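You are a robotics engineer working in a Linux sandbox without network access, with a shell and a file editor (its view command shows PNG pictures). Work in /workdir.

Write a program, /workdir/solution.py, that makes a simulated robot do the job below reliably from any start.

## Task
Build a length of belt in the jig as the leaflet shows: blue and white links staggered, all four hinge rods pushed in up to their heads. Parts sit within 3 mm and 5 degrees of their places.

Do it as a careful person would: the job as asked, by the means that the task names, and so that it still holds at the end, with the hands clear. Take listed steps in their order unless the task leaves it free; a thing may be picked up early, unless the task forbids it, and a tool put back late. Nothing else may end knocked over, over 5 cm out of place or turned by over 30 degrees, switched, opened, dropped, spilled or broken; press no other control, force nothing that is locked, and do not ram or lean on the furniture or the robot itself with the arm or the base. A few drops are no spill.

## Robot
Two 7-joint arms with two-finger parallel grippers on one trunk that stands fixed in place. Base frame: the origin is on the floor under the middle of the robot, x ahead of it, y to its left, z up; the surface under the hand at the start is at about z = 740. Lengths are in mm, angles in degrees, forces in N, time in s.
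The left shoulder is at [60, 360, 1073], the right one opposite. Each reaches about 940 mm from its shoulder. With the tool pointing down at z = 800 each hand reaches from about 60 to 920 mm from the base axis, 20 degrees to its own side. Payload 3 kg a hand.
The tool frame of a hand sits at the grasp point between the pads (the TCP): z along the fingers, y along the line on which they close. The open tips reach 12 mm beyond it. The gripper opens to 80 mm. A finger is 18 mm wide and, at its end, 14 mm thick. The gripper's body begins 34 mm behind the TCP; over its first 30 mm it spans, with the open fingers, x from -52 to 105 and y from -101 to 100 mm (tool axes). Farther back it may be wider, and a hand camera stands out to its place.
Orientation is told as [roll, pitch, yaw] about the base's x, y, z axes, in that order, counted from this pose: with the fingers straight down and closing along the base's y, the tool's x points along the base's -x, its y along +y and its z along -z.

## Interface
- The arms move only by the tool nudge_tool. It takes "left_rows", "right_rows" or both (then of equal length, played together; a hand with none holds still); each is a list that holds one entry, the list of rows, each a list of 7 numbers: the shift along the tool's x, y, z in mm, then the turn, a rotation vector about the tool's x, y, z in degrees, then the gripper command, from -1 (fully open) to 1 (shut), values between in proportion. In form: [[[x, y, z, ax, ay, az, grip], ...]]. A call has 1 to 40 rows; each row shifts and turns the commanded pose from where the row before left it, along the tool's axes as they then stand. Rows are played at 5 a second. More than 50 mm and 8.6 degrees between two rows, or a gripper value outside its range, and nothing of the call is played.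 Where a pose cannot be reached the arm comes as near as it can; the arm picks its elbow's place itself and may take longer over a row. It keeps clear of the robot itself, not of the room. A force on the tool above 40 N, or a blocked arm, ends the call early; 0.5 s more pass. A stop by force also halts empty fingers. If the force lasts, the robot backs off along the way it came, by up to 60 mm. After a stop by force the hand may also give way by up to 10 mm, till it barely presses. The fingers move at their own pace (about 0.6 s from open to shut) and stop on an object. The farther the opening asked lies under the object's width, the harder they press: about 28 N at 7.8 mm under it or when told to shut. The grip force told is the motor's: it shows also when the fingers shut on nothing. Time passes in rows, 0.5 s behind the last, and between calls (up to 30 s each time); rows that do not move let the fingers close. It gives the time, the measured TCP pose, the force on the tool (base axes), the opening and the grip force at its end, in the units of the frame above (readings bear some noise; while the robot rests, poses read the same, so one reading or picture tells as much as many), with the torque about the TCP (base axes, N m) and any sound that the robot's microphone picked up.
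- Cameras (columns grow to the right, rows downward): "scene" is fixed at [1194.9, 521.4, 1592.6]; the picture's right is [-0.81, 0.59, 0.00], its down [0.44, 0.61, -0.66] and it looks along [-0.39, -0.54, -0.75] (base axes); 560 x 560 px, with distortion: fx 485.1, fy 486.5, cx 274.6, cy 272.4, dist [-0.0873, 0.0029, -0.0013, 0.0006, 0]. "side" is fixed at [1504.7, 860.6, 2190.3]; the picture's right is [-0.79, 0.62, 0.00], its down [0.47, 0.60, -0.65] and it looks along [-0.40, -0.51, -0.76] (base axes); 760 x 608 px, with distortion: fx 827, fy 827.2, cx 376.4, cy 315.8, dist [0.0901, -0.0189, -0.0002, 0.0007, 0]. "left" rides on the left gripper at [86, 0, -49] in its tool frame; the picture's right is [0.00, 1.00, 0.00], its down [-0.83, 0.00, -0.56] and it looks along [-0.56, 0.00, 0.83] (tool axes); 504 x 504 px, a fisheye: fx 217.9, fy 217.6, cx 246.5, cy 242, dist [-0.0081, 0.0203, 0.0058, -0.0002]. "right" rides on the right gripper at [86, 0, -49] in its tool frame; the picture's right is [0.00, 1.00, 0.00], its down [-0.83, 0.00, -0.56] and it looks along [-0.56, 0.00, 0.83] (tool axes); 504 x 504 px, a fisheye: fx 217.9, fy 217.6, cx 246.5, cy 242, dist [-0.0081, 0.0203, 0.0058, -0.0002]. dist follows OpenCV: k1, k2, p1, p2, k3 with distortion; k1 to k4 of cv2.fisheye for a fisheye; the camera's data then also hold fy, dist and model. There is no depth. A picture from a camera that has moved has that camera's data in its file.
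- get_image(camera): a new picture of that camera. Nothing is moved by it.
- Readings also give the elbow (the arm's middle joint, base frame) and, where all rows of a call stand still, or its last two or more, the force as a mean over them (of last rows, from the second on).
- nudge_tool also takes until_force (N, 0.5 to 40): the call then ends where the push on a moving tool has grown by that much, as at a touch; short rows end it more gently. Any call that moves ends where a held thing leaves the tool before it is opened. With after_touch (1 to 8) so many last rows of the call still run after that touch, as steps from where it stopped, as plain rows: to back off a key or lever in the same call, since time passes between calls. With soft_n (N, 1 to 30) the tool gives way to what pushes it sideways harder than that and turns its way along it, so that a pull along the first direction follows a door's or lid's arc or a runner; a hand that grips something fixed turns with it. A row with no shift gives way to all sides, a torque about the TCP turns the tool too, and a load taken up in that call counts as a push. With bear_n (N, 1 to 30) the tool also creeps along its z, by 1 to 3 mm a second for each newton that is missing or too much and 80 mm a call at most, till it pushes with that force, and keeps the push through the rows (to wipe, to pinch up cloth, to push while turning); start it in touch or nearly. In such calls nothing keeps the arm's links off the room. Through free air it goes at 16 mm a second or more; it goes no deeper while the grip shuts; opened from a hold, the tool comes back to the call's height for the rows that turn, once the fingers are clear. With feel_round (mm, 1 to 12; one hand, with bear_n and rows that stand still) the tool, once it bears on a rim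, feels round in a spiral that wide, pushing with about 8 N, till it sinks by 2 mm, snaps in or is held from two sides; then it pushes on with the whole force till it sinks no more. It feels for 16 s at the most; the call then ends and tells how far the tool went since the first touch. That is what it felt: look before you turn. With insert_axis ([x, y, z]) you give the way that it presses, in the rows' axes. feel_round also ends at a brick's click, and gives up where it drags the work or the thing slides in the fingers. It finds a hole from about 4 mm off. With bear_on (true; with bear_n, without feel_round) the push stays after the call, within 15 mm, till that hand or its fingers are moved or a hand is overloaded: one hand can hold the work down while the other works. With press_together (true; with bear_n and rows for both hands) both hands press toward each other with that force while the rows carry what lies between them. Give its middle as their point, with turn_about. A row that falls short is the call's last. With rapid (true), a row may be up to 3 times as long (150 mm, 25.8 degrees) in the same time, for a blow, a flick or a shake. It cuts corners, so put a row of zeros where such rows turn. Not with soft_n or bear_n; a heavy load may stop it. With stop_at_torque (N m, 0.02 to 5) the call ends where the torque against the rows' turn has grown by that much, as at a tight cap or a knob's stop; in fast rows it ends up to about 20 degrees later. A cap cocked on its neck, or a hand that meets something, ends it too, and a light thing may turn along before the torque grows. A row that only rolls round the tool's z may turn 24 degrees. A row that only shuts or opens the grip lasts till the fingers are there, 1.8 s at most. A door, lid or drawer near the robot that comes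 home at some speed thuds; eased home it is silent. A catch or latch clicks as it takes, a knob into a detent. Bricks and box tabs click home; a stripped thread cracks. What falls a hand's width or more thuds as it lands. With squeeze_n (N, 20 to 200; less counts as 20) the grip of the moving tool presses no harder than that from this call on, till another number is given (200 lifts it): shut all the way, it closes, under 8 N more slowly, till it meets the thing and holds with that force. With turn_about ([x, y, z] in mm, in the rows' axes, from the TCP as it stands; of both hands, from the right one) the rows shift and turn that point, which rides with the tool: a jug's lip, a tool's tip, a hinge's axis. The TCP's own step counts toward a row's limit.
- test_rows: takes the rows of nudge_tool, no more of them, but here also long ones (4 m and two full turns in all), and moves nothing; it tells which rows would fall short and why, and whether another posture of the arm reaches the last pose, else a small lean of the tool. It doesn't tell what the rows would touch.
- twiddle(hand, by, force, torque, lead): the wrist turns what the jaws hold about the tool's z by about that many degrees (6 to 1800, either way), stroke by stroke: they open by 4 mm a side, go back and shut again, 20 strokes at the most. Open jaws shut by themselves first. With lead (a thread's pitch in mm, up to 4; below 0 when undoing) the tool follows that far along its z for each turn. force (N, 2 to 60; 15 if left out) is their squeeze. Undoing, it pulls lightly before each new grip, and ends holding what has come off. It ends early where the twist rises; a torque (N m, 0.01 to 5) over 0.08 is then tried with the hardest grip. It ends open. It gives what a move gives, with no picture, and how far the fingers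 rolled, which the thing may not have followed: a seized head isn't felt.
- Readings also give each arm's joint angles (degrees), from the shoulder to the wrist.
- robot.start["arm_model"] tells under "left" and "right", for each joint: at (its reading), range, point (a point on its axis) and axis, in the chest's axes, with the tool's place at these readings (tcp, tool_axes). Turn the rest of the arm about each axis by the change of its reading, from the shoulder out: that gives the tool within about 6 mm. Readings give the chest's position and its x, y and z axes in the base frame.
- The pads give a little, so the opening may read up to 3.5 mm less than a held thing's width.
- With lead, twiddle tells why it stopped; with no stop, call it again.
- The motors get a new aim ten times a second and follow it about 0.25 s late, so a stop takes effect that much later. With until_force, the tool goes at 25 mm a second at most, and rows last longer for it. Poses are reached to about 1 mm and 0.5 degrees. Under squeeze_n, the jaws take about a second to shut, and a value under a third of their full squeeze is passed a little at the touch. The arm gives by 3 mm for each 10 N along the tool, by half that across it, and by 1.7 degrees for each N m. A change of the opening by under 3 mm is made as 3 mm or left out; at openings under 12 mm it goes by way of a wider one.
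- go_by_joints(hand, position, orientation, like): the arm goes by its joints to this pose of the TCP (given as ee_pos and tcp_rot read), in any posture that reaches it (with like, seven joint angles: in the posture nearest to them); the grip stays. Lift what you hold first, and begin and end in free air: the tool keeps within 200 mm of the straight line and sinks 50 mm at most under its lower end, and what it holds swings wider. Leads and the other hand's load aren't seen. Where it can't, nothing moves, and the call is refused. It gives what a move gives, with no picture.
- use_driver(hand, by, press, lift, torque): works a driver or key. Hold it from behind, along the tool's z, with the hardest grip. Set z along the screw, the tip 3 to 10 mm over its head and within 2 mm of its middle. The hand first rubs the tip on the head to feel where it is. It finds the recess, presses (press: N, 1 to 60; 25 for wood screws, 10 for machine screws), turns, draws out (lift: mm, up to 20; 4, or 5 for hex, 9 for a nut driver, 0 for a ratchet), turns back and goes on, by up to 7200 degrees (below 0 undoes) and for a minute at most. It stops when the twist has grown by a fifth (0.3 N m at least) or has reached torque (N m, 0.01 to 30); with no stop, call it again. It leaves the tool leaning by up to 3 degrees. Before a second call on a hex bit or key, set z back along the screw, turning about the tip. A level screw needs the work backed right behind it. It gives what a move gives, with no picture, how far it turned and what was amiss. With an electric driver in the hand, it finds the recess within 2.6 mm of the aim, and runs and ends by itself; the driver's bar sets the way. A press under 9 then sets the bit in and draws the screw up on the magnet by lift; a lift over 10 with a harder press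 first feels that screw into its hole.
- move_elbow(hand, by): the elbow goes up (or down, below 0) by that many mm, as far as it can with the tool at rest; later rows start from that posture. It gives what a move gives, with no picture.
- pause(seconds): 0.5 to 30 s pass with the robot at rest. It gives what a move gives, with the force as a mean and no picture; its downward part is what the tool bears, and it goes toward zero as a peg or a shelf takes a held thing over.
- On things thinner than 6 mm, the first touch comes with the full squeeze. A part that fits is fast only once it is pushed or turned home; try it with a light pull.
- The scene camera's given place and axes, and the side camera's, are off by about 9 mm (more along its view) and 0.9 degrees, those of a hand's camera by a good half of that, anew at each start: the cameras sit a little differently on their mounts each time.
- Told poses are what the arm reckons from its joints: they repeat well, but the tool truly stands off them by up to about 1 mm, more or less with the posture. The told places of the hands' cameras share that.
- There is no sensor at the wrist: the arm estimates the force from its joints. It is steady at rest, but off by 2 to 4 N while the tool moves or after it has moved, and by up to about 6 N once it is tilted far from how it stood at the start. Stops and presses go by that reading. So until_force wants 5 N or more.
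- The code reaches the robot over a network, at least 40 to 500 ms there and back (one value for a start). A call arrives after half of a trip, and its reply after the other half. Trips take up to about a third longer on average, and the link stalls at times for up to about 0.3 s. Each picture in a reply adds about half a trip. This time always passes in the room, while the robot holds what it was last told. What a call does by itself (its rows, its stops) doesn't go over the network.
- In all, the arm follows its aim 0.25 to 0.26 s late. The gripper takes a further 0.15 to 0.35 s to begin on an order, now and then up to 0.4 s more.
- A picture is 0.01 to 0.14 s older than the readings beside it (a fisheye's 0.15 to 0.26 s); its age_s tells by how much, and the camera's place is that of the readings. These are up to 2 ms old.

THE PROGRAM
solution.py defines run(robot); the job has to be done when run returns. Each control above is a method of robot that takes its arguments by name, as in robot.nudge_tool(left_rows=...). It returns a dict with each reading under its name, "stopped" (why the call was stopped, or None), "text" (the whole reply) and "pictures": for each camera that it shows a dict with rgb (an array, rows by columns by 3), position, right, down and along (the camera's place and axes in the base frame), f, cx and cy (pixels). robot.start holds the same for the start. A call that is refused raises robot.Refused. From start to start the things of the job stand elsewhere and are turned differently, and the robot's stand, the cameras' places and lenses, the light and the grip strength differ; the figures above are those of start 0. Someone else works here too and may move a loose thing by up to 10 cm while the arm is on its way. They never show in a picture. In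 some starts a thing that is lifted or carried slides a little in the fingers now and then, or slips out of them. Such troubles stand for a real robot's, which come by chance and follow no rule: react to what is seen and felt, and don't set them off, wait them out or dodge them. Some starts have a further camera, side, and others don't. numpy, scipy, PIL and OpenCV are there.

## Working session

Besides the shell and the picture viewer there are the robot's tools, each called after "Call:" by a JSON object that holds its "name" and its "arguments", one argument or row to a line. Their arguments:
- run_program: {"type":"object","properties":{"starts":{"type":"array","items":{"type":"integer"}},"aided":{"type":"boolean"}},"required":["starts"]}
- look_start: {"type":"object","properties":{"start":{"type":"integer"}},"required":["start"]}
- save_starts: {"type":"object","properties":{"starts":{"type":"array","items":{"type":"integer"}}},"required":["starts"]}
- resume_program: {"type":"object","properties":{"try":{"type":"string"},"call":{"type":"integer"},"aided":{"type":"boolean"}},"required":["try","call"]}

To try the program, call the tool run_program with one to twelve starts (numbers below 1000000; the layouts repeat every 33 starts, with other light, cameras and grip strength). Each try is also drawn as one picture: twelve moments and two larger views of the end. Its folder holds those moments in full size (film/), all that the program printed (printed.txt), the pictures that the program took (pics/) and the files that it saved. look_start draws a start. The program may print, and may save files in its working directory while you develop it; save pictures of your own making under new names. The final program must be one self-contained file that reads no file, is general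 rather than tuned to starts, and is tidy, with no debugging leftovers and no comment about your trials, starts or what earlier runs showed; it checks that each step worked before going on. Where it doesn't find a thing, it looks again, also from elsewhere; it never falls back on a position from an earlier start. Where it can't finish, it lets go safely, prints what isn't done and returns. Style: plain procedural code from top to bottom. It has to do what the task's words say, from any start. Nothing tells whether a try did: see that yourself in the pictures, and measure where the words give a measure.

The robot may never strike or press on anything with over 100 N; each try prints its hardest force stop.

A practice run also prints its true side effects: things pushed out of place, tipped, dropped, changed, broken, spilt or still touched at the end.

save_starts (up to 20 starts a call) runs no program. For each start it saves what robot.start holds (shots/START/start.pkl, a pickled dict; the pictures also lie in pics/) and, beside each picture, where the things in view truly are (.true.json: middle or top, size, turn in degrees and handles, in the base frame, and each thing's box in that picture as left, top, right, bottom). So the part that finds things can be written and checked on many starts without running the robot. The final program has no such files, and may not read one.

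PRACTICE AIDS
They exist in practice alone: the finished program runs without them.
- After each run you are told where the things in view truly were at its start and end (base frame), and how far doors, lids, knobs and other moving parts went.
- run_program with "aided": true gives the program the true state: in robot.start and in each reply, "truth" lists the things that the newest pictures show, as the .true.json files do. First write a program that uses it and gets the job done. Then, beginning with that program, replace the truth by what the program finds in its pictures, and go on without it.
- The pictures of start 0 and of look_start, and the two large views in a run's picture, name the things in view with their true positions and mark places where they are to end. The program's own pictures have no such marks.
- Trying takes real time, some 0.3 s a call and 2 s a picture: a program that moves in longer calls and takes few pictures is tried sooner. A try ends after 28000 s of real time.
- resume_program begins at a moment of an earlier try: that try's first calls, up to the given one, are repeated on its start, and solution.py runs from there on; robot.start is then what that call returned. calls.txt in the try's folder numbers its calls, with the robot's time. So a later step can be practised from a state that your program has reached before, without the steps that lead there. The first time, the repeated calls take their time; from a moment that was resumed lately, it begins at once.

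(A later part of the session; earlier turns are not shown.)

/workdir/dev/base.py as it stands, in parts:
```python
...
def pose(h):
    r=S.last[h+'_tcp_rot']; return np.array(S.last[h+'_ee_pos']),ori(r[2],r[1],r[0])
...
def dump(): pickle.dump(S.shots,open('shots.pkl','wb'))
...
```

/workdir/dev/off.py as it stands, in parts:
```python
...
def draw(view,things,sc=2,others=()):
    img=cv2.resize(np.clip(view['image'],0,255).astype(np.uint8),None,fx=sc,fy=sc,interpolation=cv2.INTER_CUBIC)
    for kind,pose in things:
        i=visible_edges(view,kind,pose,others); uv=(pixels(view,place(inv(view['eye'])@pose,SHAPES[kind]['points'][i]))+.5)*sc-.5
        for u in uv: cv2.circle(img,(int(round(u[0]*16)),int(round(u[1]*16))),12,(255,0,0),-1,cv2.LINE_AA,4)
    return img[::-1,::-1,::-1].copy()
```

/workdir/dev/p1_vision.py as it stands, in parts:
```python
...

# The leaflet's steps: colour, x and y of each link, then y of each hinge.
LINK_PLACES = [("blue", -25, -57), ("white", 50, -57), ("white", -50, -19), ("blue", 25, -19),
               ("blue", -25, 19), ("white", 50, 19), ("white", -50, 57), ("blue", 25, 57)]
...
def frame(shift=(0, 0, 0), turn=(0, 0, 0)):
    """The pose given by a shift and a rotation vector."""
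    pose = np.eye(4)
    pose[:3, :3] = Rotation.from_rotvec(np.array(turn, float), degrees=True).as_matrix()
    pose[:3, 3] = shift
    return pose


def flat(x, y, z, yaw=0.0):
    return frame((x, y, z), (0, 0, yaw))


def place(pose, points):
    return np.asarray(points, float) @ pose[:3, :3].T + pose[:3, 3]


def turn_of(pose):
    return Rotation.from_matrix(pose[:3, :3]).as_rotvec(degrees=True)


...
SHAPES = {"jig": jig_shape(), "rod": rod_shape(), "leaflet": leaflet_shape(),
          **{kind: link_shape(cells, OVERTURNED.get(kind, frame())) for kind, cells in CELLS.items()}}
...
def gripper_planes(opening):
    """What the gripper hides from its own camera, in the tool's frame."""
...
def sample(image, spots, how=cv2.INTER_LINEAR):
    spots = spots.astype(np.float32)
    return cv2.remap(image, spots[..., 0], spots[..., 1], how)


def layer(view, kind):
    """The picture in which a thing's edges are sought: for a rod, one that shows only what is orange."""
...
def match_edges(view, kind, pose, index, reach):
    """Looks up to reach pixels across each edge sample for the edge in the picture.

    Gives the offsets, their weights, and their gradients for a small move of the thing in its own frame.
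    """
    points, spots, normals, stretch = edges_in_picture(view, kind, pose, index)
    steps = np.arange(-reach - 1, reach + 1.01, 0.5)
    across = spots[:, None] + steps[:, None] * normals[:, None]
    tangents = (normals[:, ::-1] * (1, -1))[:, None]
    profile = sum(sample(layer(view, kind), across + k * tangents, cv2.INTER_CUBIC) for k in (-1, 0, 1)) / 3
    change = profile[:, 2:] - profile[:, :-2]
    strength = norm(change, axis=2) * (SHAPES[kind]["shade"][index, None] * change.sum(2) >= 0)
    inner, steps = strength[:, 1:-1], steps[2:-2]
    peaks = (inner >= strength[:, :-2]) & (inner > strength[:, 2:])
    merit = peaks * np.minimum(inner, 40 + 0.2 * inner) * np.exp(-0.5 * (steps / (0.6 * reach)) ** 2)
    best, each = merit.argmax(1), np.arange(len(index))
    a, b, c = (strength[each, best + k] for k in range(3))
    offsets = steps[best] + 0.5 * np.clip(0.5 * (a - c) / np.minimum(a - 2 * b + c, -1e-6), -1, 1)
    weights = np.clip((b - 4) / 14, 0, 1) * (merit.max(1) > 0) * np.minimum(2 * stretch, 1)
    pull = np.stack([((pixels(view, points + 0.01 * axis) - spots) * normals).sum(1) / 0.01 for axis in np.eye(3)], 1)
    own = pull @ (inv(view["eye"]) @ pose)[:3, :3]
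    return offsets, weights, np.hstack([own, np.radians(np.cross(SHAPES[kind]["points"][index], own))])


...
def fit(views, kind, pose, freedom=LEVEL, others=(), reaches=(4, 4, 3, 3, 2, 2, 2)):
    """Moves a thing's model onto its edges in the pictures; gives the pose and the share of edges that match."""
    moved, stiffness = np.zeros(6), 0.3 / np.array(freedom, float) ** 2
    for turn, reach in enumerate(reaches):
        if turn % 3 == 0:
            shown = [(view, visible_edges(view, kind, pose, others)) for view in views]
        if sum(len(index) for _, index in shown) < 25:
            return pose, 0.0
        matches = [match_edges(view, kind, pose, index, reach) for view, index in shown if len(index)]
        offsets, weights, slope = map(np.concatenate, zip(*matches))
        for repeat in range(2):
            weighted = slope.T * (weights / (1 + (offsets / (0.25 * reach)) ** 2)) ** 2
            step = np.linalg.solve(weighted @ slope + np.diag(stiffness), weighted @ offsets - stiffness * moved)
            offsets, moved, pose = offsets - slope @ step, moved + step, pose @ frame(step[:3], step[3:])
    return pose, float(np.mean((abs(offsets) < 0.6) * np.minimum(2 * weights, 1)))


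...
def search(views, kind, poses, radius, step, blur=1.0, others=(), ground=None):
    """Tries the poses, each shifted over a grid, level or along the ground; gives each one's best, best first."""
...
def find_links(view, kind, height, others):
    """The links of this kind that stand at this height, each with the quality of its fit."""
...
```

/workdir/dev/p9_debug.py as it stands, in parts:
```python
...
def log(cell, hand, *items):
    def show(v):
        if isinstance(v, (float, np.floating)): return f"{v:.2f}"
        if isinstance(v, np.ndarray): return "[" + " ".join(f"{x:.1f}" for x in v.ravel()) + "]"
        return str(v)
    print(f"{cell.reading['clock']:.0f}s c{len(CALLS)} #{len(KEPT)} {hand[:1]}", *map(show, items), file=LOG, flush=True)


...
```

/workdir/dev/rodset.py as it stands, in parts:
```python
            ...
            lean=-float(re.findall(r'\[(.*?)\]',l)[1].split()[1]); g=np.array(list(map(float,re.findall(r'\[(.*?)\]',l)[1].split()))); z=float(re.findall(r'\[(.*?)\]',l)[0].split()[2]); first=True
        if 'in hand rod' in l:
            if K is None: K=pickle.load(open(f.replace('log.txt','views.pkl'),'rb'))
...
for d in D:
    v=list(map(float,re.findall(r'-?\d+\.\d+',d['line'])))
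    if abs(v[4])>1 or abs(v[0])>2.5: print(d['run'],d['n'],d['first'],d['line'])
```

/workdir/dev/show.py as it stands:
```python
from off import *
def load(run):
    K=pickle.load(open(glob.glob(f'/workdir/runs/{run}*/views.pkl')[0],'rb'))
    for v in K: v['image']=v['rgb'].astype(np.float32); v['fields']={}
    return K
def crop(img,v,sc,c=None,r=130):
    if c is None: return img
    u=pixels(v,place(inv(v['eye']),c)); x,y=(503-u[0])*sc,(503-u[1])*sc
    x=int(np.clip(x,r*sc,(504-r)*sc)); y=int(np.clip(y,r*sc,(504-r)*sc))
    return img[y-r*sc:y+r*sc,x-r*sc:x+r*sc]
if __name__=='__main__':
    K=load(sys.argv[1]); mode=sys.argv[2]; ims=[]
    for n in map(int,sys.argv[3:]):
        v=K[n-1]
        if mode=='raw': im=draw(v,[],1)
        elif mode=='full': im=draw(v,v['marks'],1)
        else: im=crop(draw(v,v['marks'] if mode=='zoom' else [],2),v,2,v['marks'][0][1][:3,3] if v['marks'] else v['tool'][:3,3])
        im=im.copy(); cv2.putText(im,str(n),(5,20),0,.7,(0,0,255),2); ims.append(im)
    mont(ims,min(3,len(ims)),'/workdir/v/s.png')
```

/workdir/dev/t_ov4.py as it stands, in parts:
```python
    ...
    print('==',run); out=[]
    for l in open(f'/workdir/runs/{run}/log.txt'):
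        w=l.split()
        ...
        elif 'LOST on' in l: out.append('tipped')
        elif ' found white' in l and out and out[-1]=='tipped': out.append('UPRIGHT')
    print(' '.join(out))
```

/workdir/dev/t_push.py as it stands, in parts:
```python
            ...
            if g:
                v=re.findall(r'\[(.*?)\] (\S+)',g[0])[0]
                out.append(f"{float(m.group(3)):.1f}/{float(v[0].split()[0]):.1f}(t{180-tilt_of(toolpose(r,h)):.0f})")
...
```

```bash
cd /workdir/dev; cat > t_wh.py <<'E'
from show import *
ims=[]
for run,ns in (('013_start119',(27,39,68,55,58,71)),):
    K=load(run)
    for n in ns:
        v=K[n-1]; kind,pose=[m for m in v['marks'] if m[0]=='white'][0]
        a=crop(draw(v,[],3),v,3,pose[:3,3]+(0,0,10),48); b=crop(draw(v,[(kind,pose)],3),v,3,pose[:3,3]+(0,0,10),48)
        ims.append(np.vstack([a,b]))
cv2.imwrite('/workdir/v/s.png',np.hstack(ims))
E
python3 t_wh.py; sed -n 73,156p bak8/solution_final.py; sed -n 349,398p bak8/solution_final.py
```

```text
def box(x0, x1, y0, y1, z0, z1):
    return np.array(list(itertools.product((x0, x1), (y0, y1), (z0, z1))), float)


def planes_of(solids):
    """The bounding planes of convex solids, repeated so that each solid has equally many."""
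    planes = []
    for corners in solids:
        faces = ConvexHull(corners).equations
        planes.append(faces[np.unique(np.round(faces, 3) + 0.0, axis=0, return_index=True)[1]])
    most = max(map(len, planes))
    return np.array([faces[np.arange(most) % len(faces)] for faces in planes])


def heights(planes, points):
    """How far each point lies outside each plane of each solid."""
    return np.tensordot(points, planes[..., :3], (-1, -1)) + planes[..., 3]


def make_shape(solids, lines=(), plain=(), step=2.5):
    """Samples the edges of convex solids and of lines drawn on them.

    A line is (from, to, the face's normal, shade); shade -1 means that it is darker on its left.
    The plain solids only hide what is behind them.
    """
    planes = planes_of(list(solids) + list(plain))
    edges = []
    for corners in solids:
        hull = ConvexHull(corners)
        for face, others in enumerate(hull.neighbors):
            for k, other in enumerate(others):
                n1, n2 = hull.equations[[face, other], :3]
                if other > face and n1 @ n2 < 0.9999:
                    edges.append((*corners[np.delete(hull.simplices[face], k)], n1, n2, 0))
    edges += [(np.array(a, float), np.array(b, float), n, n, shade) for a, b, n, shade in lines]
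    samples = []
    for a, b, n1, n2, shade in edges:
        count = max(1, round(norm(b - a) / step))
        samples += [[*(a + t * (b - a)), *unit(b - a), *n1, *n2, shade] for t in (np.arange(count) + 0.5) / count]
    samples = np.array(samples)
    points, n1, n2 = samples[:, :3], samples[:, 6:9], samples[:, 9:12]
    bend = (n1 * n2).sum(1, keepdims=True)
    drawn = bend[:, 0] > 0.9999
    seam = np.zeros(len(points), bool)
    for a, b in ((n1, n2), (n2, n1)):
        seam |= (heights(planes, points + 0.3 * (a - unit(b - bend * a))).max(2) < -0.01).any(1)
    keep = drawn | ~seam
    return {"solids": [*solids, *plain], "planes": planes, "points": points[keep], "along": samples[keep, 3:6],
            "n1": n1[keep], "n2": n2[keep], "shade": samples[keep, 12], "sharp": (drawn | (bend[:, 0] < 0.9))[keep]}


def link_shape(cells, pose):
    """A link in this pose; its own x runs along its rib, from the middle of its underside."""
    half = 12.5 * cells - 0.45
    solids = [box(-half, half, -11.33, 11.33, 0, 14), box(2.9 - half, half - 2.9, -2.75, 2.75, 14, 27.4)]
    arc = np.radians(np.linspace(-90, 90, 10))
    knuckle = [(11.33, 0), (11.33, 14), *zip(19 + 6.9 * np.cos(arc), 7 + 7 * np.sin(arc))]
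    squares = []
    for side in (-1, 1):
        for end in half - 25 * np.arange(cells):
            solids.append(np.array([(side * x, side * y, z) for x in (end - 11.6, end) for y, z in knuckle]))
        for x in 12.5 * (np.arange(2 * cells) - cells + 0.5):
            corners = place(pose, box(x - 2.5, x + 2.5, 7.4 * side - 2.4, 7.4 * side + 2.4, 14, 14)[[0, 4, 6, 2]])
            squares += [(corners[k - 1], corners[k], pose[:3, 2], -1) for k in range(4)]
    return make_shape([place(pose, corners) for corners in solids], squares)


def jig_shape():
    def rail(x0, x1, y0, y1):
        return np.vstack([box(x0, x1, y0, y1, 0, 5.6), box(x0 + 2, x1 - 2, y0 + 2, y1 - 2, 6, 9)])

    x, y = 75.6, 83.6
    rails = [rail(-x - 12, -x, -y, y), rail(-x, x, -y - 12, -y), rail(-x, x - 12, y, y + 12)]
    posts = [rail(x, x + 10, row - 6, row + 6) for row in PITCH * (np.arange(4) - 1.5)]
    return make_shape(rails + posts, plain=[box(-x - 10, x + 10, -y - 10, y + 10, -JIG_HEIGHT, -1)], step=3)


def rod_shape():
    """A rod: the origin in the middle of its head, the tip towards -x."""
    def turned(*rings):
        angles = np.arange(28) * np.pi / 14 + 0.01
        return np.array([(x, radius * np.cos(a), radius * np.sin(a)) for x, radius in rings for a in angles])

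    return make_shape([turned((-7.7, 6.05), (7.7, 6.05)), turned((-7, 3.03), (-150, 3.03), (-155.6, 0.9))], step=4)
MAP = np.stack(np.meshgrid(np.arange(200, 1060, MAP_STEP), np.arange(-720, 720, MAP_STEP), indexing="ij"), -1)


def on_map(points):
    """The map's column and row at these points."""
    return ((points[..., :2] - MAP[0, 0]) / MAP_STEP)[..., ::-1]


def relief(solids):
    """A map of the heights of the bench and of these solids, each given by its corners."""
    ground = np.full(MAP.shape[:2], TABLE, np.float32)
    for corners in sorted(solids, key=lambda corners: corners[:, 2].max()):
        cv2.fillConvexPoly(ground, cv2.convexHull(on_map(corners).round().astype(np.int32)), corners[:, 2].max())
    return ground


def from_above(view, height, others=()):
    """The picture laid out on a level plane, its colours balanced on the bench; and where it shows that plane."""
    points = np.dstack([MAP, np.full(MAP.shape[:2], height)])
    seen = in_sight(view, points[::4, ::4], others) & (norm(points[::4, ::4] - view["eye"][:3, 3], axis=2) < 700)
    seen = cv2.resize(seen.astype(np.uint8), MAP.shape[1::-1], interpolation=cv2.INTER_NEAREST) > 0
    colours = sample(view["image"], pixels(view, place(inv(view["eye"]), points))) + 4
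    grey = colours[seen & (colours.min(2) > 0.65 * colours.max(2))]
    if len(grey):
        colours = colours / np.median(grey, axis=0)
    return colours.astype(np.float32), seen


def patches(mask, least, most):
    """The map's points of each connected patch whose area lies between least and most."""
    count, labels, stats, _ = cv2.connectedComponentsWithStats(mask.astype(np.uint8))
    return [MAP[labels == k] for k in range(1, count) if least <= stats[k, cv2.CC_STAT_AREA] * MAP_STEP ** 2 <= most]


def find_jig(views):
    """The green plate with rails on three sides and posts on the fourth."""
    found = []
    for view in views:
        colours, seen = from_above(view, TABLE + JIG_HEIGHT)
        green = seen & (colours[..., 1] > 1.15 * colours[..., 0]) & (colours[..., 1] > 1.05 * colours[..., 2])
        green = cv2.morphologyEx(green.astype(np.uint8), cv2.MORPH_OPEN, np.ones((9, 9), np.uint8))
        for points in patches(green, 12000, 45000):
            (x, y), sides, angle = cv2.minAreaRect(points.astype(np.float32))
            if max(sides) < 260:
                poses = [flat(x, y, TABLE + JIG_HEIGHT, angle + quarter + a)
                         for quarter in (0, 90, 180, 270) for a in (-4, -2, 0, 2, 4)]
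                for _, pose in search([view], "jig", poses, 24, 2)[:6]:
                    found.append(fit([view], "jig", pose, (5, 5, 3, 0.3, 0.3, 5)))
    return max(found, key=lambda entry: entry[1], default=(None, 0.0))
```

View /workdir/v/s.png

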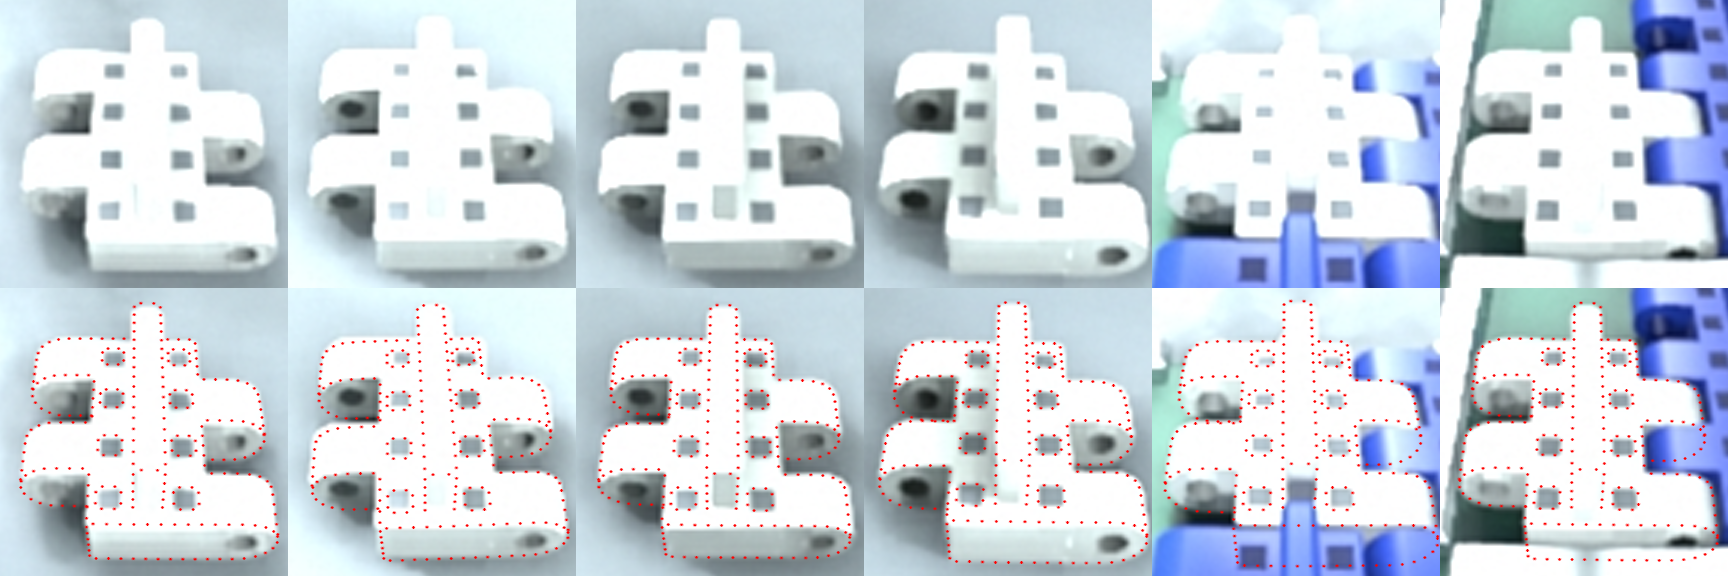

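```bash
cd /workdir/dev; mkdir -p bak9; cp p1_vision.py p2_arm.py p3_robot.py p4_task.py bak9/; cat > mkset.py <<'E'
from show import *
import re
DOWN = np.diag([-1.0, 1, -1, 1])
D=[]
for f in sorted(glob.glob('/workdir/runs/01[37]*/log.txt')+glob.glob('/workdir/runs/029*/log.txt')+glob.glob('/workdir/runs/03*/log.txt')):
    run=f.split('/')[-2]
    if run=='013_start112': continue
    K=pickle.load(open(f.replace('log.txt','views.pkl'),'rb')); seats={}
    for l in open(f):
        m=re.search(r'#(\d+)',l)
        if not m: continue
        n=int(m.group(1)); v=K[n-1] if n else None
        def base(what,kind,pose,**kw):
            others=[('jig',v['jig'])]+[(LINK_PLACES[k][0],v['jig']@flat(*LINK_PLACES[k][1:],0)) for k in v['laid']]
            others=[(k,p) for k,p in others if norm(p[:3,3]-pose[:3,3])>10]
            D.append(dict(run=run,n=n,what=what,kind=kind,pose=pose,others=others,view={k:x for k,x in v.items() if k not in('marks','orange')},**kw))
        if 'close white' in l and float(l.split(' moved ')[1].split()[0])<4: base('close','white',[p for k,p in v['marks'] if k=='white'][0])
        if 'in hand white' in l: base('hand','white',[p for k,p in v['marks'] if k=='white'][0])
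        if 'SEAT' in l:
            k=int(l.split('SEAT')[1].split()[0]); kind,x,y=LINK_PLACES[k]
            jig=[p for kk,p in v['marks'] if kk=='jig'][0]
            if kind=='white' and k in (1,6): base('seat','white',jig@flat(x,y,0))
        if '  jig [' in l and 'leaflet' not in l and float(l.split()[-1])>0.4 and n%4==0:
            base('jig','jig',[p for kk,p in v['marks'] if kk=='jig'][0])
        if 'in hand rod' in l:
            nums=list(map(float,re.findall(r'-?\d+\.\d+',l.split('in hand rod')[1])))
            found=[p for k,p in v['marks'] if k=='rod'][0]
            base('rodhand','rod',found,prior=found@inv(frame(nums[:3],nums[3:6])),q=nums[-1])
pickle.dump(D,open('qset.pkl','wb'))
import collections; print(collections.Counter(d['what'] for d in D))
E
python3 mkset.py
cat > t_q.py <<'E'
import sys,pickle,importlib.util,numpy as np,collections
def mod(path):
    ns={}; exec(open(path).read(),ns); return type('M',(),{k:staticmethod(v) if callable(v) else v for k,v in ns.items()})
M=mod(sys.argv[1]); whats=sys.argv[2].split(','); D=[d for d in pickle.load(open('/workdir/dev/qset.pkl','rb')) if d['what'] in whats]
from numpy.linalg import inv,norm
FREE={'close':M.LEVEL,'hand':(3,1.5,2,1.5,3,1.5),'seat':(2,)*6,'jig':(2,2,1.5,.2,.2,.4)}
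for what in whats:
    S=[d for d in D if d['what']==what]; ref={}
    for gain in (1,1.15,1.3):
        Q=[];E=[]
        for i,d in enumerate(S):
            v=dict(d['view'],image=np.clip(d['view']['rgb'].astype(np.float32)*gain,0,255),fields={})
            p,q=M.fit([v],d['kind'],d['pose'],FREE[what],d['others'] if what!='hand' else ())
            ref.setdefault(i,p if what!='seat' else d['pose']); e=inv(ref[i])@p
            Q.append(q);E.append((norm(e[:3,3]),norm(M.turn_of(e))))
        Q,E=np.array(Q),np.array(E)
        worst=collections.OrderedDict((S[i]['run'][-3:],round(Q[i],2)) for i in np.argsort(Q)[:6][::-1])
        print(what,gain,'n',len(Q),'q min/5%/50%',np.percentile(Q,[0,5,50]).round(2),'shift 50/95/max',np.percentile(E[:,0],[50,95,100]).round(2),'turn',np.percentile(E[:,1],[50,95,100]).round(2),dict((k,float(x)) for k,x in worst.items()),flush=True)
E
time python3 t_q.py bak9/p1_vision.py close,hand,seat,jig
```

```text
Counter({'jig': 262, 'hand': 206, 'rodhand': 199, 'close': 111, 'seat': 101})
close 1 n 111 q min/5%/50% [0.4  0.68 0.85] shift 50/95/max [0. 0. 0.] turn [0. 0. 0.] {'t99': 0.67, '116': 0.65, '119': 0.4}
close 1.15 n 111 q min/5%/50% [0.28 0.57 0.82] shift 50/95/max [0.02 0.15 0.37] turn [0.03 0.2  0.66] {'193': 0.55, 't99': 0.51, '119': 0.28}
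close 1.3 n 111 q min/5%/50% [0.23 0.41 0.71] shift 50/95/max [0.06 0.41 0.5 ] turn [0.1 0.5 1.3] {'116': 0.4, '119': 0.23, '193': 0.29}
hand 1 n 206 q min/5%/50% [0.54 0.75 0.84] shift 50/95/max [0. 0. 0.] turn [0. 0. 0.] {'116': 0.71, '136': 0.71, 't99': 0.71, '119': 0.58, '193': 0.54}
hand 1.15 n 206 q min/5%/50% [0.54 0.71 0.82] shift 50/95/max [0.07 0.38 0.64] turn [0.1  0.52 1.29] {'157': 0.67, '116': 0.67, '119': 0.55, '193': 0.54}
hand 1.3 n 206 q min/5%/50% [0.42 0.66 0.79] shift 50/95/max [0.22 0.7  1.27] turn [0.25 0.93 1.36] {'102': 0.64, '124': 0.62, '119': 0.42, '193': 0.53}
seat 1 n 101 q min/5%/50% [0.43 0.59 0.83] shift 50/95/max [0.86 2.04 3.17] turn [0.53 1.22 1.93] {'119': 0.43}
seat 1.15 n 101 q min/5%/50% [0.31 0.51 0.81] shift 50/95/max [1.05 2.1  2.85] turn [0.58 1.69 3.18] {'119': 0.31}
seat 1.3 n 101 q min/5%/50% [0.24 0.43 0.7 ] shift 50/95/max [1.33 2.67 3.11] turn [0.78 2.68 3.57] {'119': 0.24, '133': 0.43}
jig 1 n 262 q min/5%/50% [0.44 0.56 0.76] shift 50/95/max [0. 0. 0.] turn [0. 0. 0.] {'133': 0.47, '136': 0.49, '144': 0.46, '149': 0.44}
jig 1.15 n 262 q min/5%/50% [0.37 0.54 0.75] shift 50/95/max [0.03 0.26 0.74] turn [0.02 0.11 0.65] {'133': 0.42, 't99': 0.46, '119': 0.44, '144': 0.41, '149': 0.37}
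jig 1.3 n 262 q min/5%/50% [0.37 0.5  0.73] shift 50/95/max [0.07 0.49 1.06] turn [0.05 0.18 0.75] {'119': 0.37, '126': 0.41, '133': 0.4, '144': 0.4, '149': 0.38}
real	0m36.543s
user	0m36.450s
sys	0m0.258s
```

```bash
cd /workdir/dev; python3 - <<'E'
s=open('p1_vision.py').read()
s=s.replace('''    Gives the offsets, their weights, and their gradients for a small move of the thing in its own frame.
    """''','''    Gives the offsets, their weights, which samples are over-exposed, and the offsets' gradients for a small move of
    the thing in its own frame.
    """''')
s=s.replace('''    weights = np.clip((b - 4) / 14, 0, 1) * (merit.max(1) > 0) * np.minimum(2 * stretch, 1)
''','''    clipped = (sample(view["image"], across)[..., 1] > 250).astype(float)
    offsets += BLOOM * (clipped[each, best + 4] - clipped[each, best])
    weights = np.clip((b - 4) / 14, 0, 1) * (merit.max(1) > 0) * np.minimum(2 * stretch, 1)
''')
s=s.replace('''    return offsets, weights, np.hstack([own, np.radians(np.cross(SHAPES[kind]["points"][index], own))])
''','''    slope = np.hstack([own, np.radians(np.cross(SHAPES[kind]["points"][index], own))])
    return offsets, weights, clipped[:, 2 * reach + 2], slope
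''')
s=s.replace('''        offsets, weights, slope = map(np.concatenate, zip(*matches))''','''        offsets, weights, clipped, slope = map(np.concatenate, zip(*matches))''')
s=s.replace('''    return pose, float(np.mean((abs(offsets) < 0.6) * np.minimum(2 * weights, 1)))''','''    matched = (abs(offsets) < 0.6) * np.minimum(2 * weights, 1)
    return pose, float(matched.sum() / np.maximum(matched, 1 - 0.6 * clipped).sum())''')
s=s.replace('''
# The leaflet's steps:''','''BLOOM = 0.4                         # by how many pixels an over-exposed face spreads beyond its edge

# The leaflet's steps:''')
open('p1_vision.py','w').write(s)
E
diff bak9/p1_vision.py p1_vision.py; for b in 0 0.3 0.5; do sed "s/^BLOOM = 0.4/BLOOM = $b/" p1_vision.py > /tmp/v$b.py; done; (python3 t_q.py /tmp/v0.py close,hand,seat,jig > /tmp/o0; python3 t_q.py /tmp/v0.5.py close,hand,seat,jig > /tmp/o0.5) & python3 t_q.py /tmp/v0.3.py close,hand,seat,jig > /tmp/o0.3; wait; for b in 0 0.3 0.5; do echo BLOOM $b; cut -c1-140 /tmp/o$b; done
```

```text
24a25
> BLOOM = 0.4                         # by how many pixels an over-exposed face spreads beyond its edge
268c269,270
<     Gives the offsets, their weights, and their gradients for a small move of the thing in its own frame.
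---
>     Gives the offsets, their weights, which samples are over-exposed, and the offsets' gradients for a small move of
>     the thing in its own frame.
282a285,286
>     clipped = (sample(view["image"], across)[..., 1] > 250).astype(float)
>     offsets += BLOOM * (clipped[each, best + 4] - clipped[each, best])
286c290,291
<     return offsets, weights, np.hstack([own, np.radians(np.cross(SHAPES[kind]["points"][index], own))])
---
>     slope = np.hstack([own, np.radians(np.cross(SHAPES[kind]["points"][index], own))])
>     return offsets, weights, clipped[:, 2 * reach + 2], slope
304c309
<         offsets, weights, slope = map(np.concatenate, zip(*matches))
---
>         offsets, weights, clipped, slope = map(np.concatenate, zip(*matches))
309c314,315
<     return pose, float(np.mean((abs(offsets) < 0.6) * np.minimum(2 * weights, 1)))
---
>     matched = (abs(offsets) < 0.6) * np.minimum(2 * weights, 1)
>     return pose, float(matched.sum() / np.maximum(matched, 1 - 0.6 * clipped).sum())
BLOOM 0
close 1 n 111 q min/5%/50% [0.56 0.7  0.86] shift 50/95/max [0. 0. 0.] turn [0. 0. 0.] {'t99': 0.7, '106': 0.69, '116': 0.65, '119': 0.56}
close 1.15 n 111 q min/5%/50% [0.43 0.66 0.84] shift 50/95/max [0.02 0.15 0.37] turn [0.03 0.2  0.66] {'116': 0.65, 't99': 0.64, '119': 0.43
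close 1.3 n 111 q min/5%/50% [0.4  0.57 0.77] shift 50/95/max [0.06 0.41 0.5 ] turn [0.1 0.5 1.3] {'119': 0.4, '116': 0.53, '193': 0.46}
hand 1 n 206 q min/5%/50% [0.55 0.75 0.84] shift 50/95/max [0. 0. 0.] turn [0. 0. 0.] {'136': 0.72, '116': 0.71, '119': 0.72, 't99': 0.71, '
hand 1.15 n 206 q min/5%/50% [0.57 0.74 0.84] shift 50/95/max [0.07 0.38 0.64] turn [0.1  0.52 1.29] {'136': 0.72, 't99': 0.71, '157': 0.71,
hand 1.3 n 206 q min/5%/50% [0.59 0.72 0.83] shift 50/95/max [0.22 0.7  1.27] turn [0.25 0.93 1.36] {'124': 0.7, '116': 0.68, '119': 0.62, '
seat 1 n 101 q min/5%/50% [0.61 0.72 0.84] shift 50/95/max [0.86 2.04 3.17] turn [0.53 1.22 1.93] {'116': 0.72, '119': 0.61}
seat 1.15 n 101 q min/5%/50% [0.49 0.64 0.83] shift 50/95/max [1.05 2.1  2.85] turn [0.58 1.69 3.18] {'140': 0.64, '116': 0.63, '119': 0.49}
seat 1.3 n 101 q min/5%/50% [0.43 0.61 0.77] shift 50/95/max [1.33 2.67 3.11] turn [0.78 2.68 3.57] {'140': 0.61, '119': 0.43, '116': 0.6}
jig 1 n 262 q min/5%/50% [0.44 0.56 0.76] shift 50/95/max [0. 0. 0.] turn [0. 0. 0.] {'142': 0.51, '133': 0.47, '136': 0.49, '149': 0.44}
jig 1.15 n 262 q min/5%/50% [0.43 0.58 0.77] shift 50/95/max [0.03 0.26 0.74] turn [0.02 0.11 0.65] {'144': 0.52, '142': 0.52, '136': 0.52, 
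jig 1.3 n 262 q min/5%/50% [0.46 0.58 0.76] shift 50/95/max [0.07 0.49 1.06] turn [0.05 0.18 0.75] {'t99': 0.53, '133': 0.52, '149': 0.5, '1
BLOOM 0.3
close 1 n 111 q min/5%/50% [0.61 0.7  0.85] shift 50/95/max [0. 0. 0.] turn [0. 0. 0.] {'106': 0.69, '119': 0.61, '116': 0.65}
close 1.15 n 111 q min/5%/50% [0.51 0.69 0.85] shift 50/95/max [0.02 0.09 0.35] turn [0.03 0.19 0.8 ] {'119': 0.51, '116': 0.69, '106': 0.68
close 1.3 n 111 q min/5%/50% [0.45 0.62 0.82] shift 50/95/max [0.04 0.24 0.48] turn [0.05 0.32 0.52] {'119': 0.45, '116': 0.59, '193': 0.55}
hand 1 n 206 q min/5%/50% [0.55 0.75 0.85] shift 50/95/max [0. 0. 0.] turn [0. 0. 0.] {'157': 0.73, '116': 0.71, 't99': 0.71, '193': 0.55}
hand 1.15 n 206 q min/5%/50% [0.55 0.74 0.84] shift 50/95/max [0.07 0.29 0.58] turn [0.1  0.47 1.18] {'116': 0.72, 't99': 0.71, '122': 0.71,
hand 1.3 n 206 q min/5%/50% [0.52 0.73 0.84] shift 50/95/max [0.13 0.53 0.89] turn [0.2  0.66 1.26] {'102': 0.72, 't99': 0.72, '122': 0.72, 
seat 1 n 101 q min/5%/50% [0.64 0.73 0.84] shift 50/95/max [0.84 2.02 2.58] turn [0.56 1.22 3.28] {'116': 0.73, '142': 0.73, '119': 0.64}
seat 1.15 n 101 q min/5%/50% [0.53 0.73 0.84] shift 50/95/max [0.84 2.01 3.13] turn [0.53 1.43 4.1 ] {'142': 0.73, '119': 0.53}
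seat 1.3 n 101 q min/5%/50% [0.43 0.64 0.82] shift 50/95/max [1.01 2.12 3.54] turn [0.57 1.55 2.1 ] {'140': 0.64, '119': 0.43}
jig 1 n 262 q min/5%/50% [0.44 0.56 0.75] shift 50/95/max [0. 0. 0.] turn [0. 0. 0.] {'133': 0.47, '136': 0.49, '142': 0.49, '149': 0.44}
jig 1.15 n 262 q min/5%/50% [0.47 0.57 0.76] shift 50/95/max [0.04 0.18 0.57] turn [0.02 0.09 0.27] {'133': 0.53, '136': 0.53, 't99': 0.52, 
jig 1.3 n 262 q min/5%/50% [0.47 0.59 0.76] shift 50/95/max [0.06 0.3  0.69] turn [0.04 0.15 0.46] {'141': 0.54, '133': 0.53, '142': 0.53, '
BLOOM 0.5
close 1 n 111 q min/5%/50% [0.65 0.71 0.84] shift 50/95/max [0. 0. 0.] turn [0. 0. 0.] {'136': 0.71, '157': 0.71, '106': 0.69, '119': 0.67, 
close 1.15 n 111 q min/5%/50% [0.52 0.71 0.84] shift 50/95/max [0.03 0.1  0.3 ] turn [0.04 0.19 0.34] {'119': 0.52, '106': 0.69, '116': 0.69
close 1.3 n 111 q min/5%/50% [0.49 0.66 0.82] shift 50/95/max [0.04 0.15 0.28] turn [0.07 0.22 0.78] {'119': 0.49, '116': 0.62, '193': 0.6}
hand 1 n 206 q min/5%/50% [0.55 0.75 0.85] shift 50/95/max [0. 0. 0.] turn [0. 0. 0.] {'157': 0.73, '116': 0.7, 't99': 0.71, '193': 0.55}
hand 1.15 n 206 q min/5%/50% [0.57 0.76 0.84] shift 50/95/max [0.08 0.33 0.77] turn [0.13 0.46 0.93] {'116': 0.72, '122': 0.71, 't99': 0.71,
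hand 1.3 n 206 q min/5%/50% [0.54 0.73 0.83] shift 50/95/max [0.13 0.45 0.98] turn [0.21 0.68 1.12] {'104': 0.72, 't99': 0.72, '119': 0.67, 
seat 1 n 101 q min/5%/50% [0.68 0.75 0.83] shift 50/95/max [0.81 1.8  2.13] turn [0.57 1.21 2.85] {'119': 0.68, '148': 0.75, '116': 0.72, '1
seat 1.15 n 101 q min/5%/50% [0.52 0.73 0.82] shift 50/95/max [0.79 1.95 2.71] turn [0.57 1.37 3.62] {'142': 0.73, '119': 0.52}
seat 1.3 n 101 q min/5%/50% [0.43 0.69 0.81] shift 50/95/max [0.81 1.72 3.04] turn [0.57 1.42 1.85] {'116': 0.69, '119': 0.43}
jig 1 n 262 q min/5%/50% [0.44 0.56 0.75] shift 50/95/max [0. 0. 0.] turn [0. 0. 0.] {'t99': 0.51, '136': 0.49, '133': 0.47, '142': 0.48, '1
jig 1.15 n 262 q min/5%/50% [0.52 0.57 0.76] shift 50/95/max [0.05 0.22 0.6 ] turn [0.03 0.11 0.26] {'134': 0.54, 't99': 0.52, '133': 0.52, 
jig 1.3 n 262 q min/5%/50% [0.43 0.59 0.76] shift 50/95/max [0.06 0.3  0.7 ] turn [0.04 0.13 0.38] {'141': 0.56, '133': 0.53, '142': 0.5, 't
```

```bash
cd /workdir/dev; sed -i 's/^BLOOM = 0.4 /BLOOM = 0.5 /' p1_vision.py; cat > t_fp.py <<'E'
import sys,pickle,glob,re,numpy as np
from numpy.linalg import inv,norm
ns={}; exec(open(sys.argv[1]).read(),ns); M=type('M',(),{k:staticmethod(v) if callable(v) else v for k,v in ns.items()})
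res={1:[0,0,0,[]],1.25:[0,0,0,[]]}
for run in ('013_start119','029_start193','013_start116','013_start99','017_start140','017_start133','017_start144','013_start126','017_start149','017_start142'):
    f=f'/workdir/runs/{run}/log.txt'; K=pickle.load(open(f.replace('log.txt','views.pkl'),'rb'))
    T=[np.array(list(map(float,re.search(r'\[(.*?)\]',l).group(1).split()))) for l in open(f) if 'found white' in l][:4]
    jig,leaf=K[12]['jig'],K[12]['leaflet']
    for gain in res:
        got=set()
        for n in (0,1,2,3,5,8):
            v=dict(K[n],image=np.clip(K[n]['rgb'].astype(np.float32)*gain,0,255),fields={})
            for p,q in M.find_links(v,'white',740.,[('jig',jig),('leaflet',leaf)]):
                d=[norm(p[:3,3]-t) for t in T]
                if min(d)<8: res[gain][0]+=1; got.add(int(np.argmin(d)))
                else: res[gain][1]+=1; res[gain][3].append((run[-3:],n,round(q,2),round(min(d)),(inv(jig)@p)[:2,3].round().tolist()))
        res[gain][2]+=len(got)
for g,r in res.items(): print(sys.argv[1],'gain',g,'true',r[0],'false',r[1],'links found of 40',r[2],r[3])
E
python3 t_fp.py bak9/p1_vision.py & python3 t_fp.py p1_vision.py; wait
```

```text
p1_vision.py gain 1 true 63 false 30 links found of 40 36 [('119', 5, 0.68, 104, [-200.0, -3.0]), ('193', 0, 0.64, 8, [-254.0, 121.0]), ('193', 0, 0.61, 14, [-379.0, 173.0]), ('193', 1, 0.62, 12, [-376.0, 184.0]), ('193', 2, 0.74, 8, [264.0, -211.0]), ('193', 5, 0.7, 13, [-182.0, 157.0]), ('193', 8, 0.65, 13, [258.0, -197.0]), ('t99', 2, 0.74, 14, [-275.0, -10.0]), ('t99', 3, 0.59, 14, [-70.0, -198.0]), ('t99', 3, 0.74, 15, [76.0, -150.0]), ('t99', 5, 0.61, 12, [-68.0, -199.0]), ('t99', 5, 0.53, 228, [289.0, -49.0]), ('t99', 8, 0.6, 9, [84.0, -150.0]), ('t99', 8, 0.74, 13, [-59.0, -196.0]), ('t99', 8, 0.51, 14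, [-249.0, 213.0]), ('t99', 8, 0.57, 17, [-244.0, 213.0]), ('t99', 8, 0.68, 15, [-255.0, -21.0]), ('t99', 8, 0.63, 16, [-254.0, -22.0]), ('140', 2, 0.7, 13, [-181.0, -33.0]), ('140', 2, 0.62, 11, [-301.0, -112.0]), ('140', 2, 0.72, 10, [-177.0, 74.0]), ('140', 8, 0.51, 16, [-163.0, -38.0]), ('133', 0, 0.67, 13, [126.0, -200.0]), ('133', 8, 0.52, 17, [130.0, -190.0]), ('133', 8, 0.58, 12, [-19.0, 158.0]), ('144', 2, 0.83, 10, [-34.0, -237.0]), ('144', 5, 0.79, 11, [-26.0, -239.0]), ('126', 5, 0.59, 10, [-206.0, -279.0]), ('142', 0, 0.63, 14, [120.0, -157.0]), ('142', 8, 0.53, 14, [122.0, -150.0])]
p1_vision.py gain 1.25 true 61 false 28 links found of 40 35 [('119', 5, 0.68, 104, [-200.0, -3.0]), ('193', 1, 0.59, 12, [-376.0, 184.0]), ('193', 2, 0.73, 8, [264.0, -211.0]), ('193', 3, 0.73, 21, [-191.0, 149.0]), ('193', 5, 0.68, 13, [-181.0, 158.0]), ('193', 8, 0.66, 13, [258.0, -197.0]), ('t99', 2, 0.73, 14, [-276.0, -10.0]), ('t99', 3, 0.65, 14, [-70.0, -198.0]), ('t99', 3, 0.74, 15, [75.0, -150.0]), ('t99', 5, 0.57, 228, [288.0, -49.0]), ('t99', 5, 0.66, 12, [-68.0, -198.0]), ('t99', 8, 0.57, 9, [84.0, -150.0]), ('t99', 8, 0.74, 13, [-59.0, -196.0]), ('t99', 8, 0.54, 14, [-248.0, 213.0]), ('t99', 8, 0.59, 17, [-244.0, 213.0]), ('t99', 8, 0.59, 14, [-256.0, -21.0]), ('t99', 8, 0.65, 16, [-254.0, -22.0]), ('140', 2, 0.68, 10, [-176.0, 74.0]), ('140', 2, 0.62, 11, [-301.0, -113.0]), ('140', 2, 0.65, 12, [-181.0, -34.0]), ('140', 8, 0.5, 16, [-163.0, -38.0]), ('133', 8, 0.58, 12, [-19.0, 158.0]), ('133', 8, 0.53, 16, [129.0, -191.0]), ('144', 2, 0.8, 10, [-34.0, -237.0]), ('144', 5, 0.78, 11, [-26.0, -239.0]), ('126', 5, 0.6, 10, [-206.0, -279.0]), ('126', 5, 0.72, 8, [-127.0, -184.0]), ('142', 8, 0.57, 14, [122.0, -149.0])]
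bak9/p1_vision.py gain 1 true 63 false 28 links found of 40 35 [('119', 5, 0.68, 104, [-200.0, -3.0]), ('193', 1, 0.62, 12, [-376.0, 184.0]), ('193', 2, 0.66, 8, [264.0, -211.0]), ('193', 5, 0.68, 13, [-182.0, 158.0]), ('193', 8, 0.65, 13, [258.0, -197.0]), ('t99', 2, 0.74, 14, [-275.0, -10.0]), ('t99', 3, 0.58, 14, [-70.0, -198.0]), ('t99', 3, 0.77, 15, [76.0, -150.0]), ('t99', 5, 0.6, 12, [-68.0, -199.0]), ('t99', 5, 0.53, 228, [289.0, -49.0]), ('t99', 8, 0.6, 9, [84.0, -150.0]), ('t99', 8, 0.74, 13, [-59.0, -196.0]), ('t99', 8, 0.51, 14, [-249.0, 213.0]), ('t99', 8, 0.57, 17, [-244.0, 213.0]), ('t99', 8, 0.68, 15, [-255.0, -21.0]), ('t99', 8, 0.63, 16, [-254.0, -22.0]), ('140', 2, 0.69, 13, [-181.0, -33.0]), ('140', 2, 0.62, 11, [-301.0, -112.0]), ('140', 2, 0.72, 10, [-177.0, 74.0]), ('140', 8, 0.51, 16, [-163.0, -38.0]), ('133', 0, 0.71, 13, [126.0, -200.0]), ('133', 8, 0.52, 16, [129.0, -190.0]), ('133', 8, 0.57, 12, [-19.0, 158.0]), ('144', 2, 0.83, 10, [-34.0, -237.0]), ('144', 5, 0.79, 11, [-26.0, -239.0]), ('126', 5, 0.59, 10, [-206.0, -279.0]), ('142', 0, 0.66, 14, [120.0, -157.0]), ('142', 8, 0.56, 14, [122.0, -150.0])]
bak9/p1_vision.py gain 1.25 true 58 false 24 links found of 40 34 [('119', 5, 0.69, 104, [-200.0, -3.0]), ('193', 2, 0.52, 9, [264.0, -212.0]), ('193', 3, 0.63, 21, [-190.0, 150.0]), ('193', 5, 0.54, 12, [-180.0, 157.0]), ('193', 8, 0.66, 13, [258.0, -197.0]), ('t99', 2, 0.71, 14, [-275.0, -10.0]), ('t99', 3, 0.6, 13, [-69.0, -199.0]), ('t99', 3, 0.67, 15, [76.0, -150.0]), ('t99', 5, 0.57, 228, [288.0, -49.0]), ('t99', 5, 0.53, 12, [-69.0, -199.0]), ('t99', 8, 0.57, 9, [84.0, -150.0]), ('t99', 8, 0.66, 13, [-60.0, -196.0]), ('t99', 8, 0.53, 14, [-248.0, 213.0]), ('t99', 8, 0.57, 17, [-244.0, 213.0]), ('t99', 8, 0.6, 14, [-256.0, -21.0]), ('t99',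 8, 0.66, 16, [-254.0, -22.0]), ('140', 2, 0.6, 9, [-176.0, 73.0]), ('140', 2, 0.56, 10, [-301.0, -114.0]), ('140', 8, 0.5, 16, [-163.0, -38.0]), ('144', 2, 0.87, 10, [-34.0, -237.0]), ('144', 5, 0.65, 11, [-26.0, -239.0]), ('126', 5, 0.58, 10, [-206.0, -279.0]), ('126', 5, 0.72, 8, [-127.0, -184.0]), ('142', 8, 0.5, 14, [122.0, -149.0])]
```

```bash
cd /workdir/dev; cat > t_r.py <<'E'
from show import *
D=[d for d in pickle.load(open('qset.pkl','rb')) if d['what']=='rodhand']
S=[d for d in D if d['run']=='029_start193'][:6]+[d for d in D if d['run']=='017_start141'][:2]+[d for d in D if d['run']=='013_start126'][2:3]+[d for d in D if d['run']=='017_start140'][:1]
ims=[]
for d in S:
    v=dict(d['view'],image=d['view']['rgb'].astype(np.float32),fields={},gripper=gripper_planes(18))
    c=place(d['pose'],(-25,0,0))
    a=crop(draw(v,[],5),v,5,c,30); b=crop(draw(v,[('rod',d['pose'])],5),v,5,c,30)
    o=crop(draw(dict(v,image=layer(v,'rod')*3),[],5),v,5,c,30)
    ims.append(np.vstack([a[:,70:230],b[:,70:230],o[:,70:230]]))
cv2.imwrite('/workdir/v/s.png',np.hstack(ims))
E
python3 t_r.py
```

```text
(no output)
```

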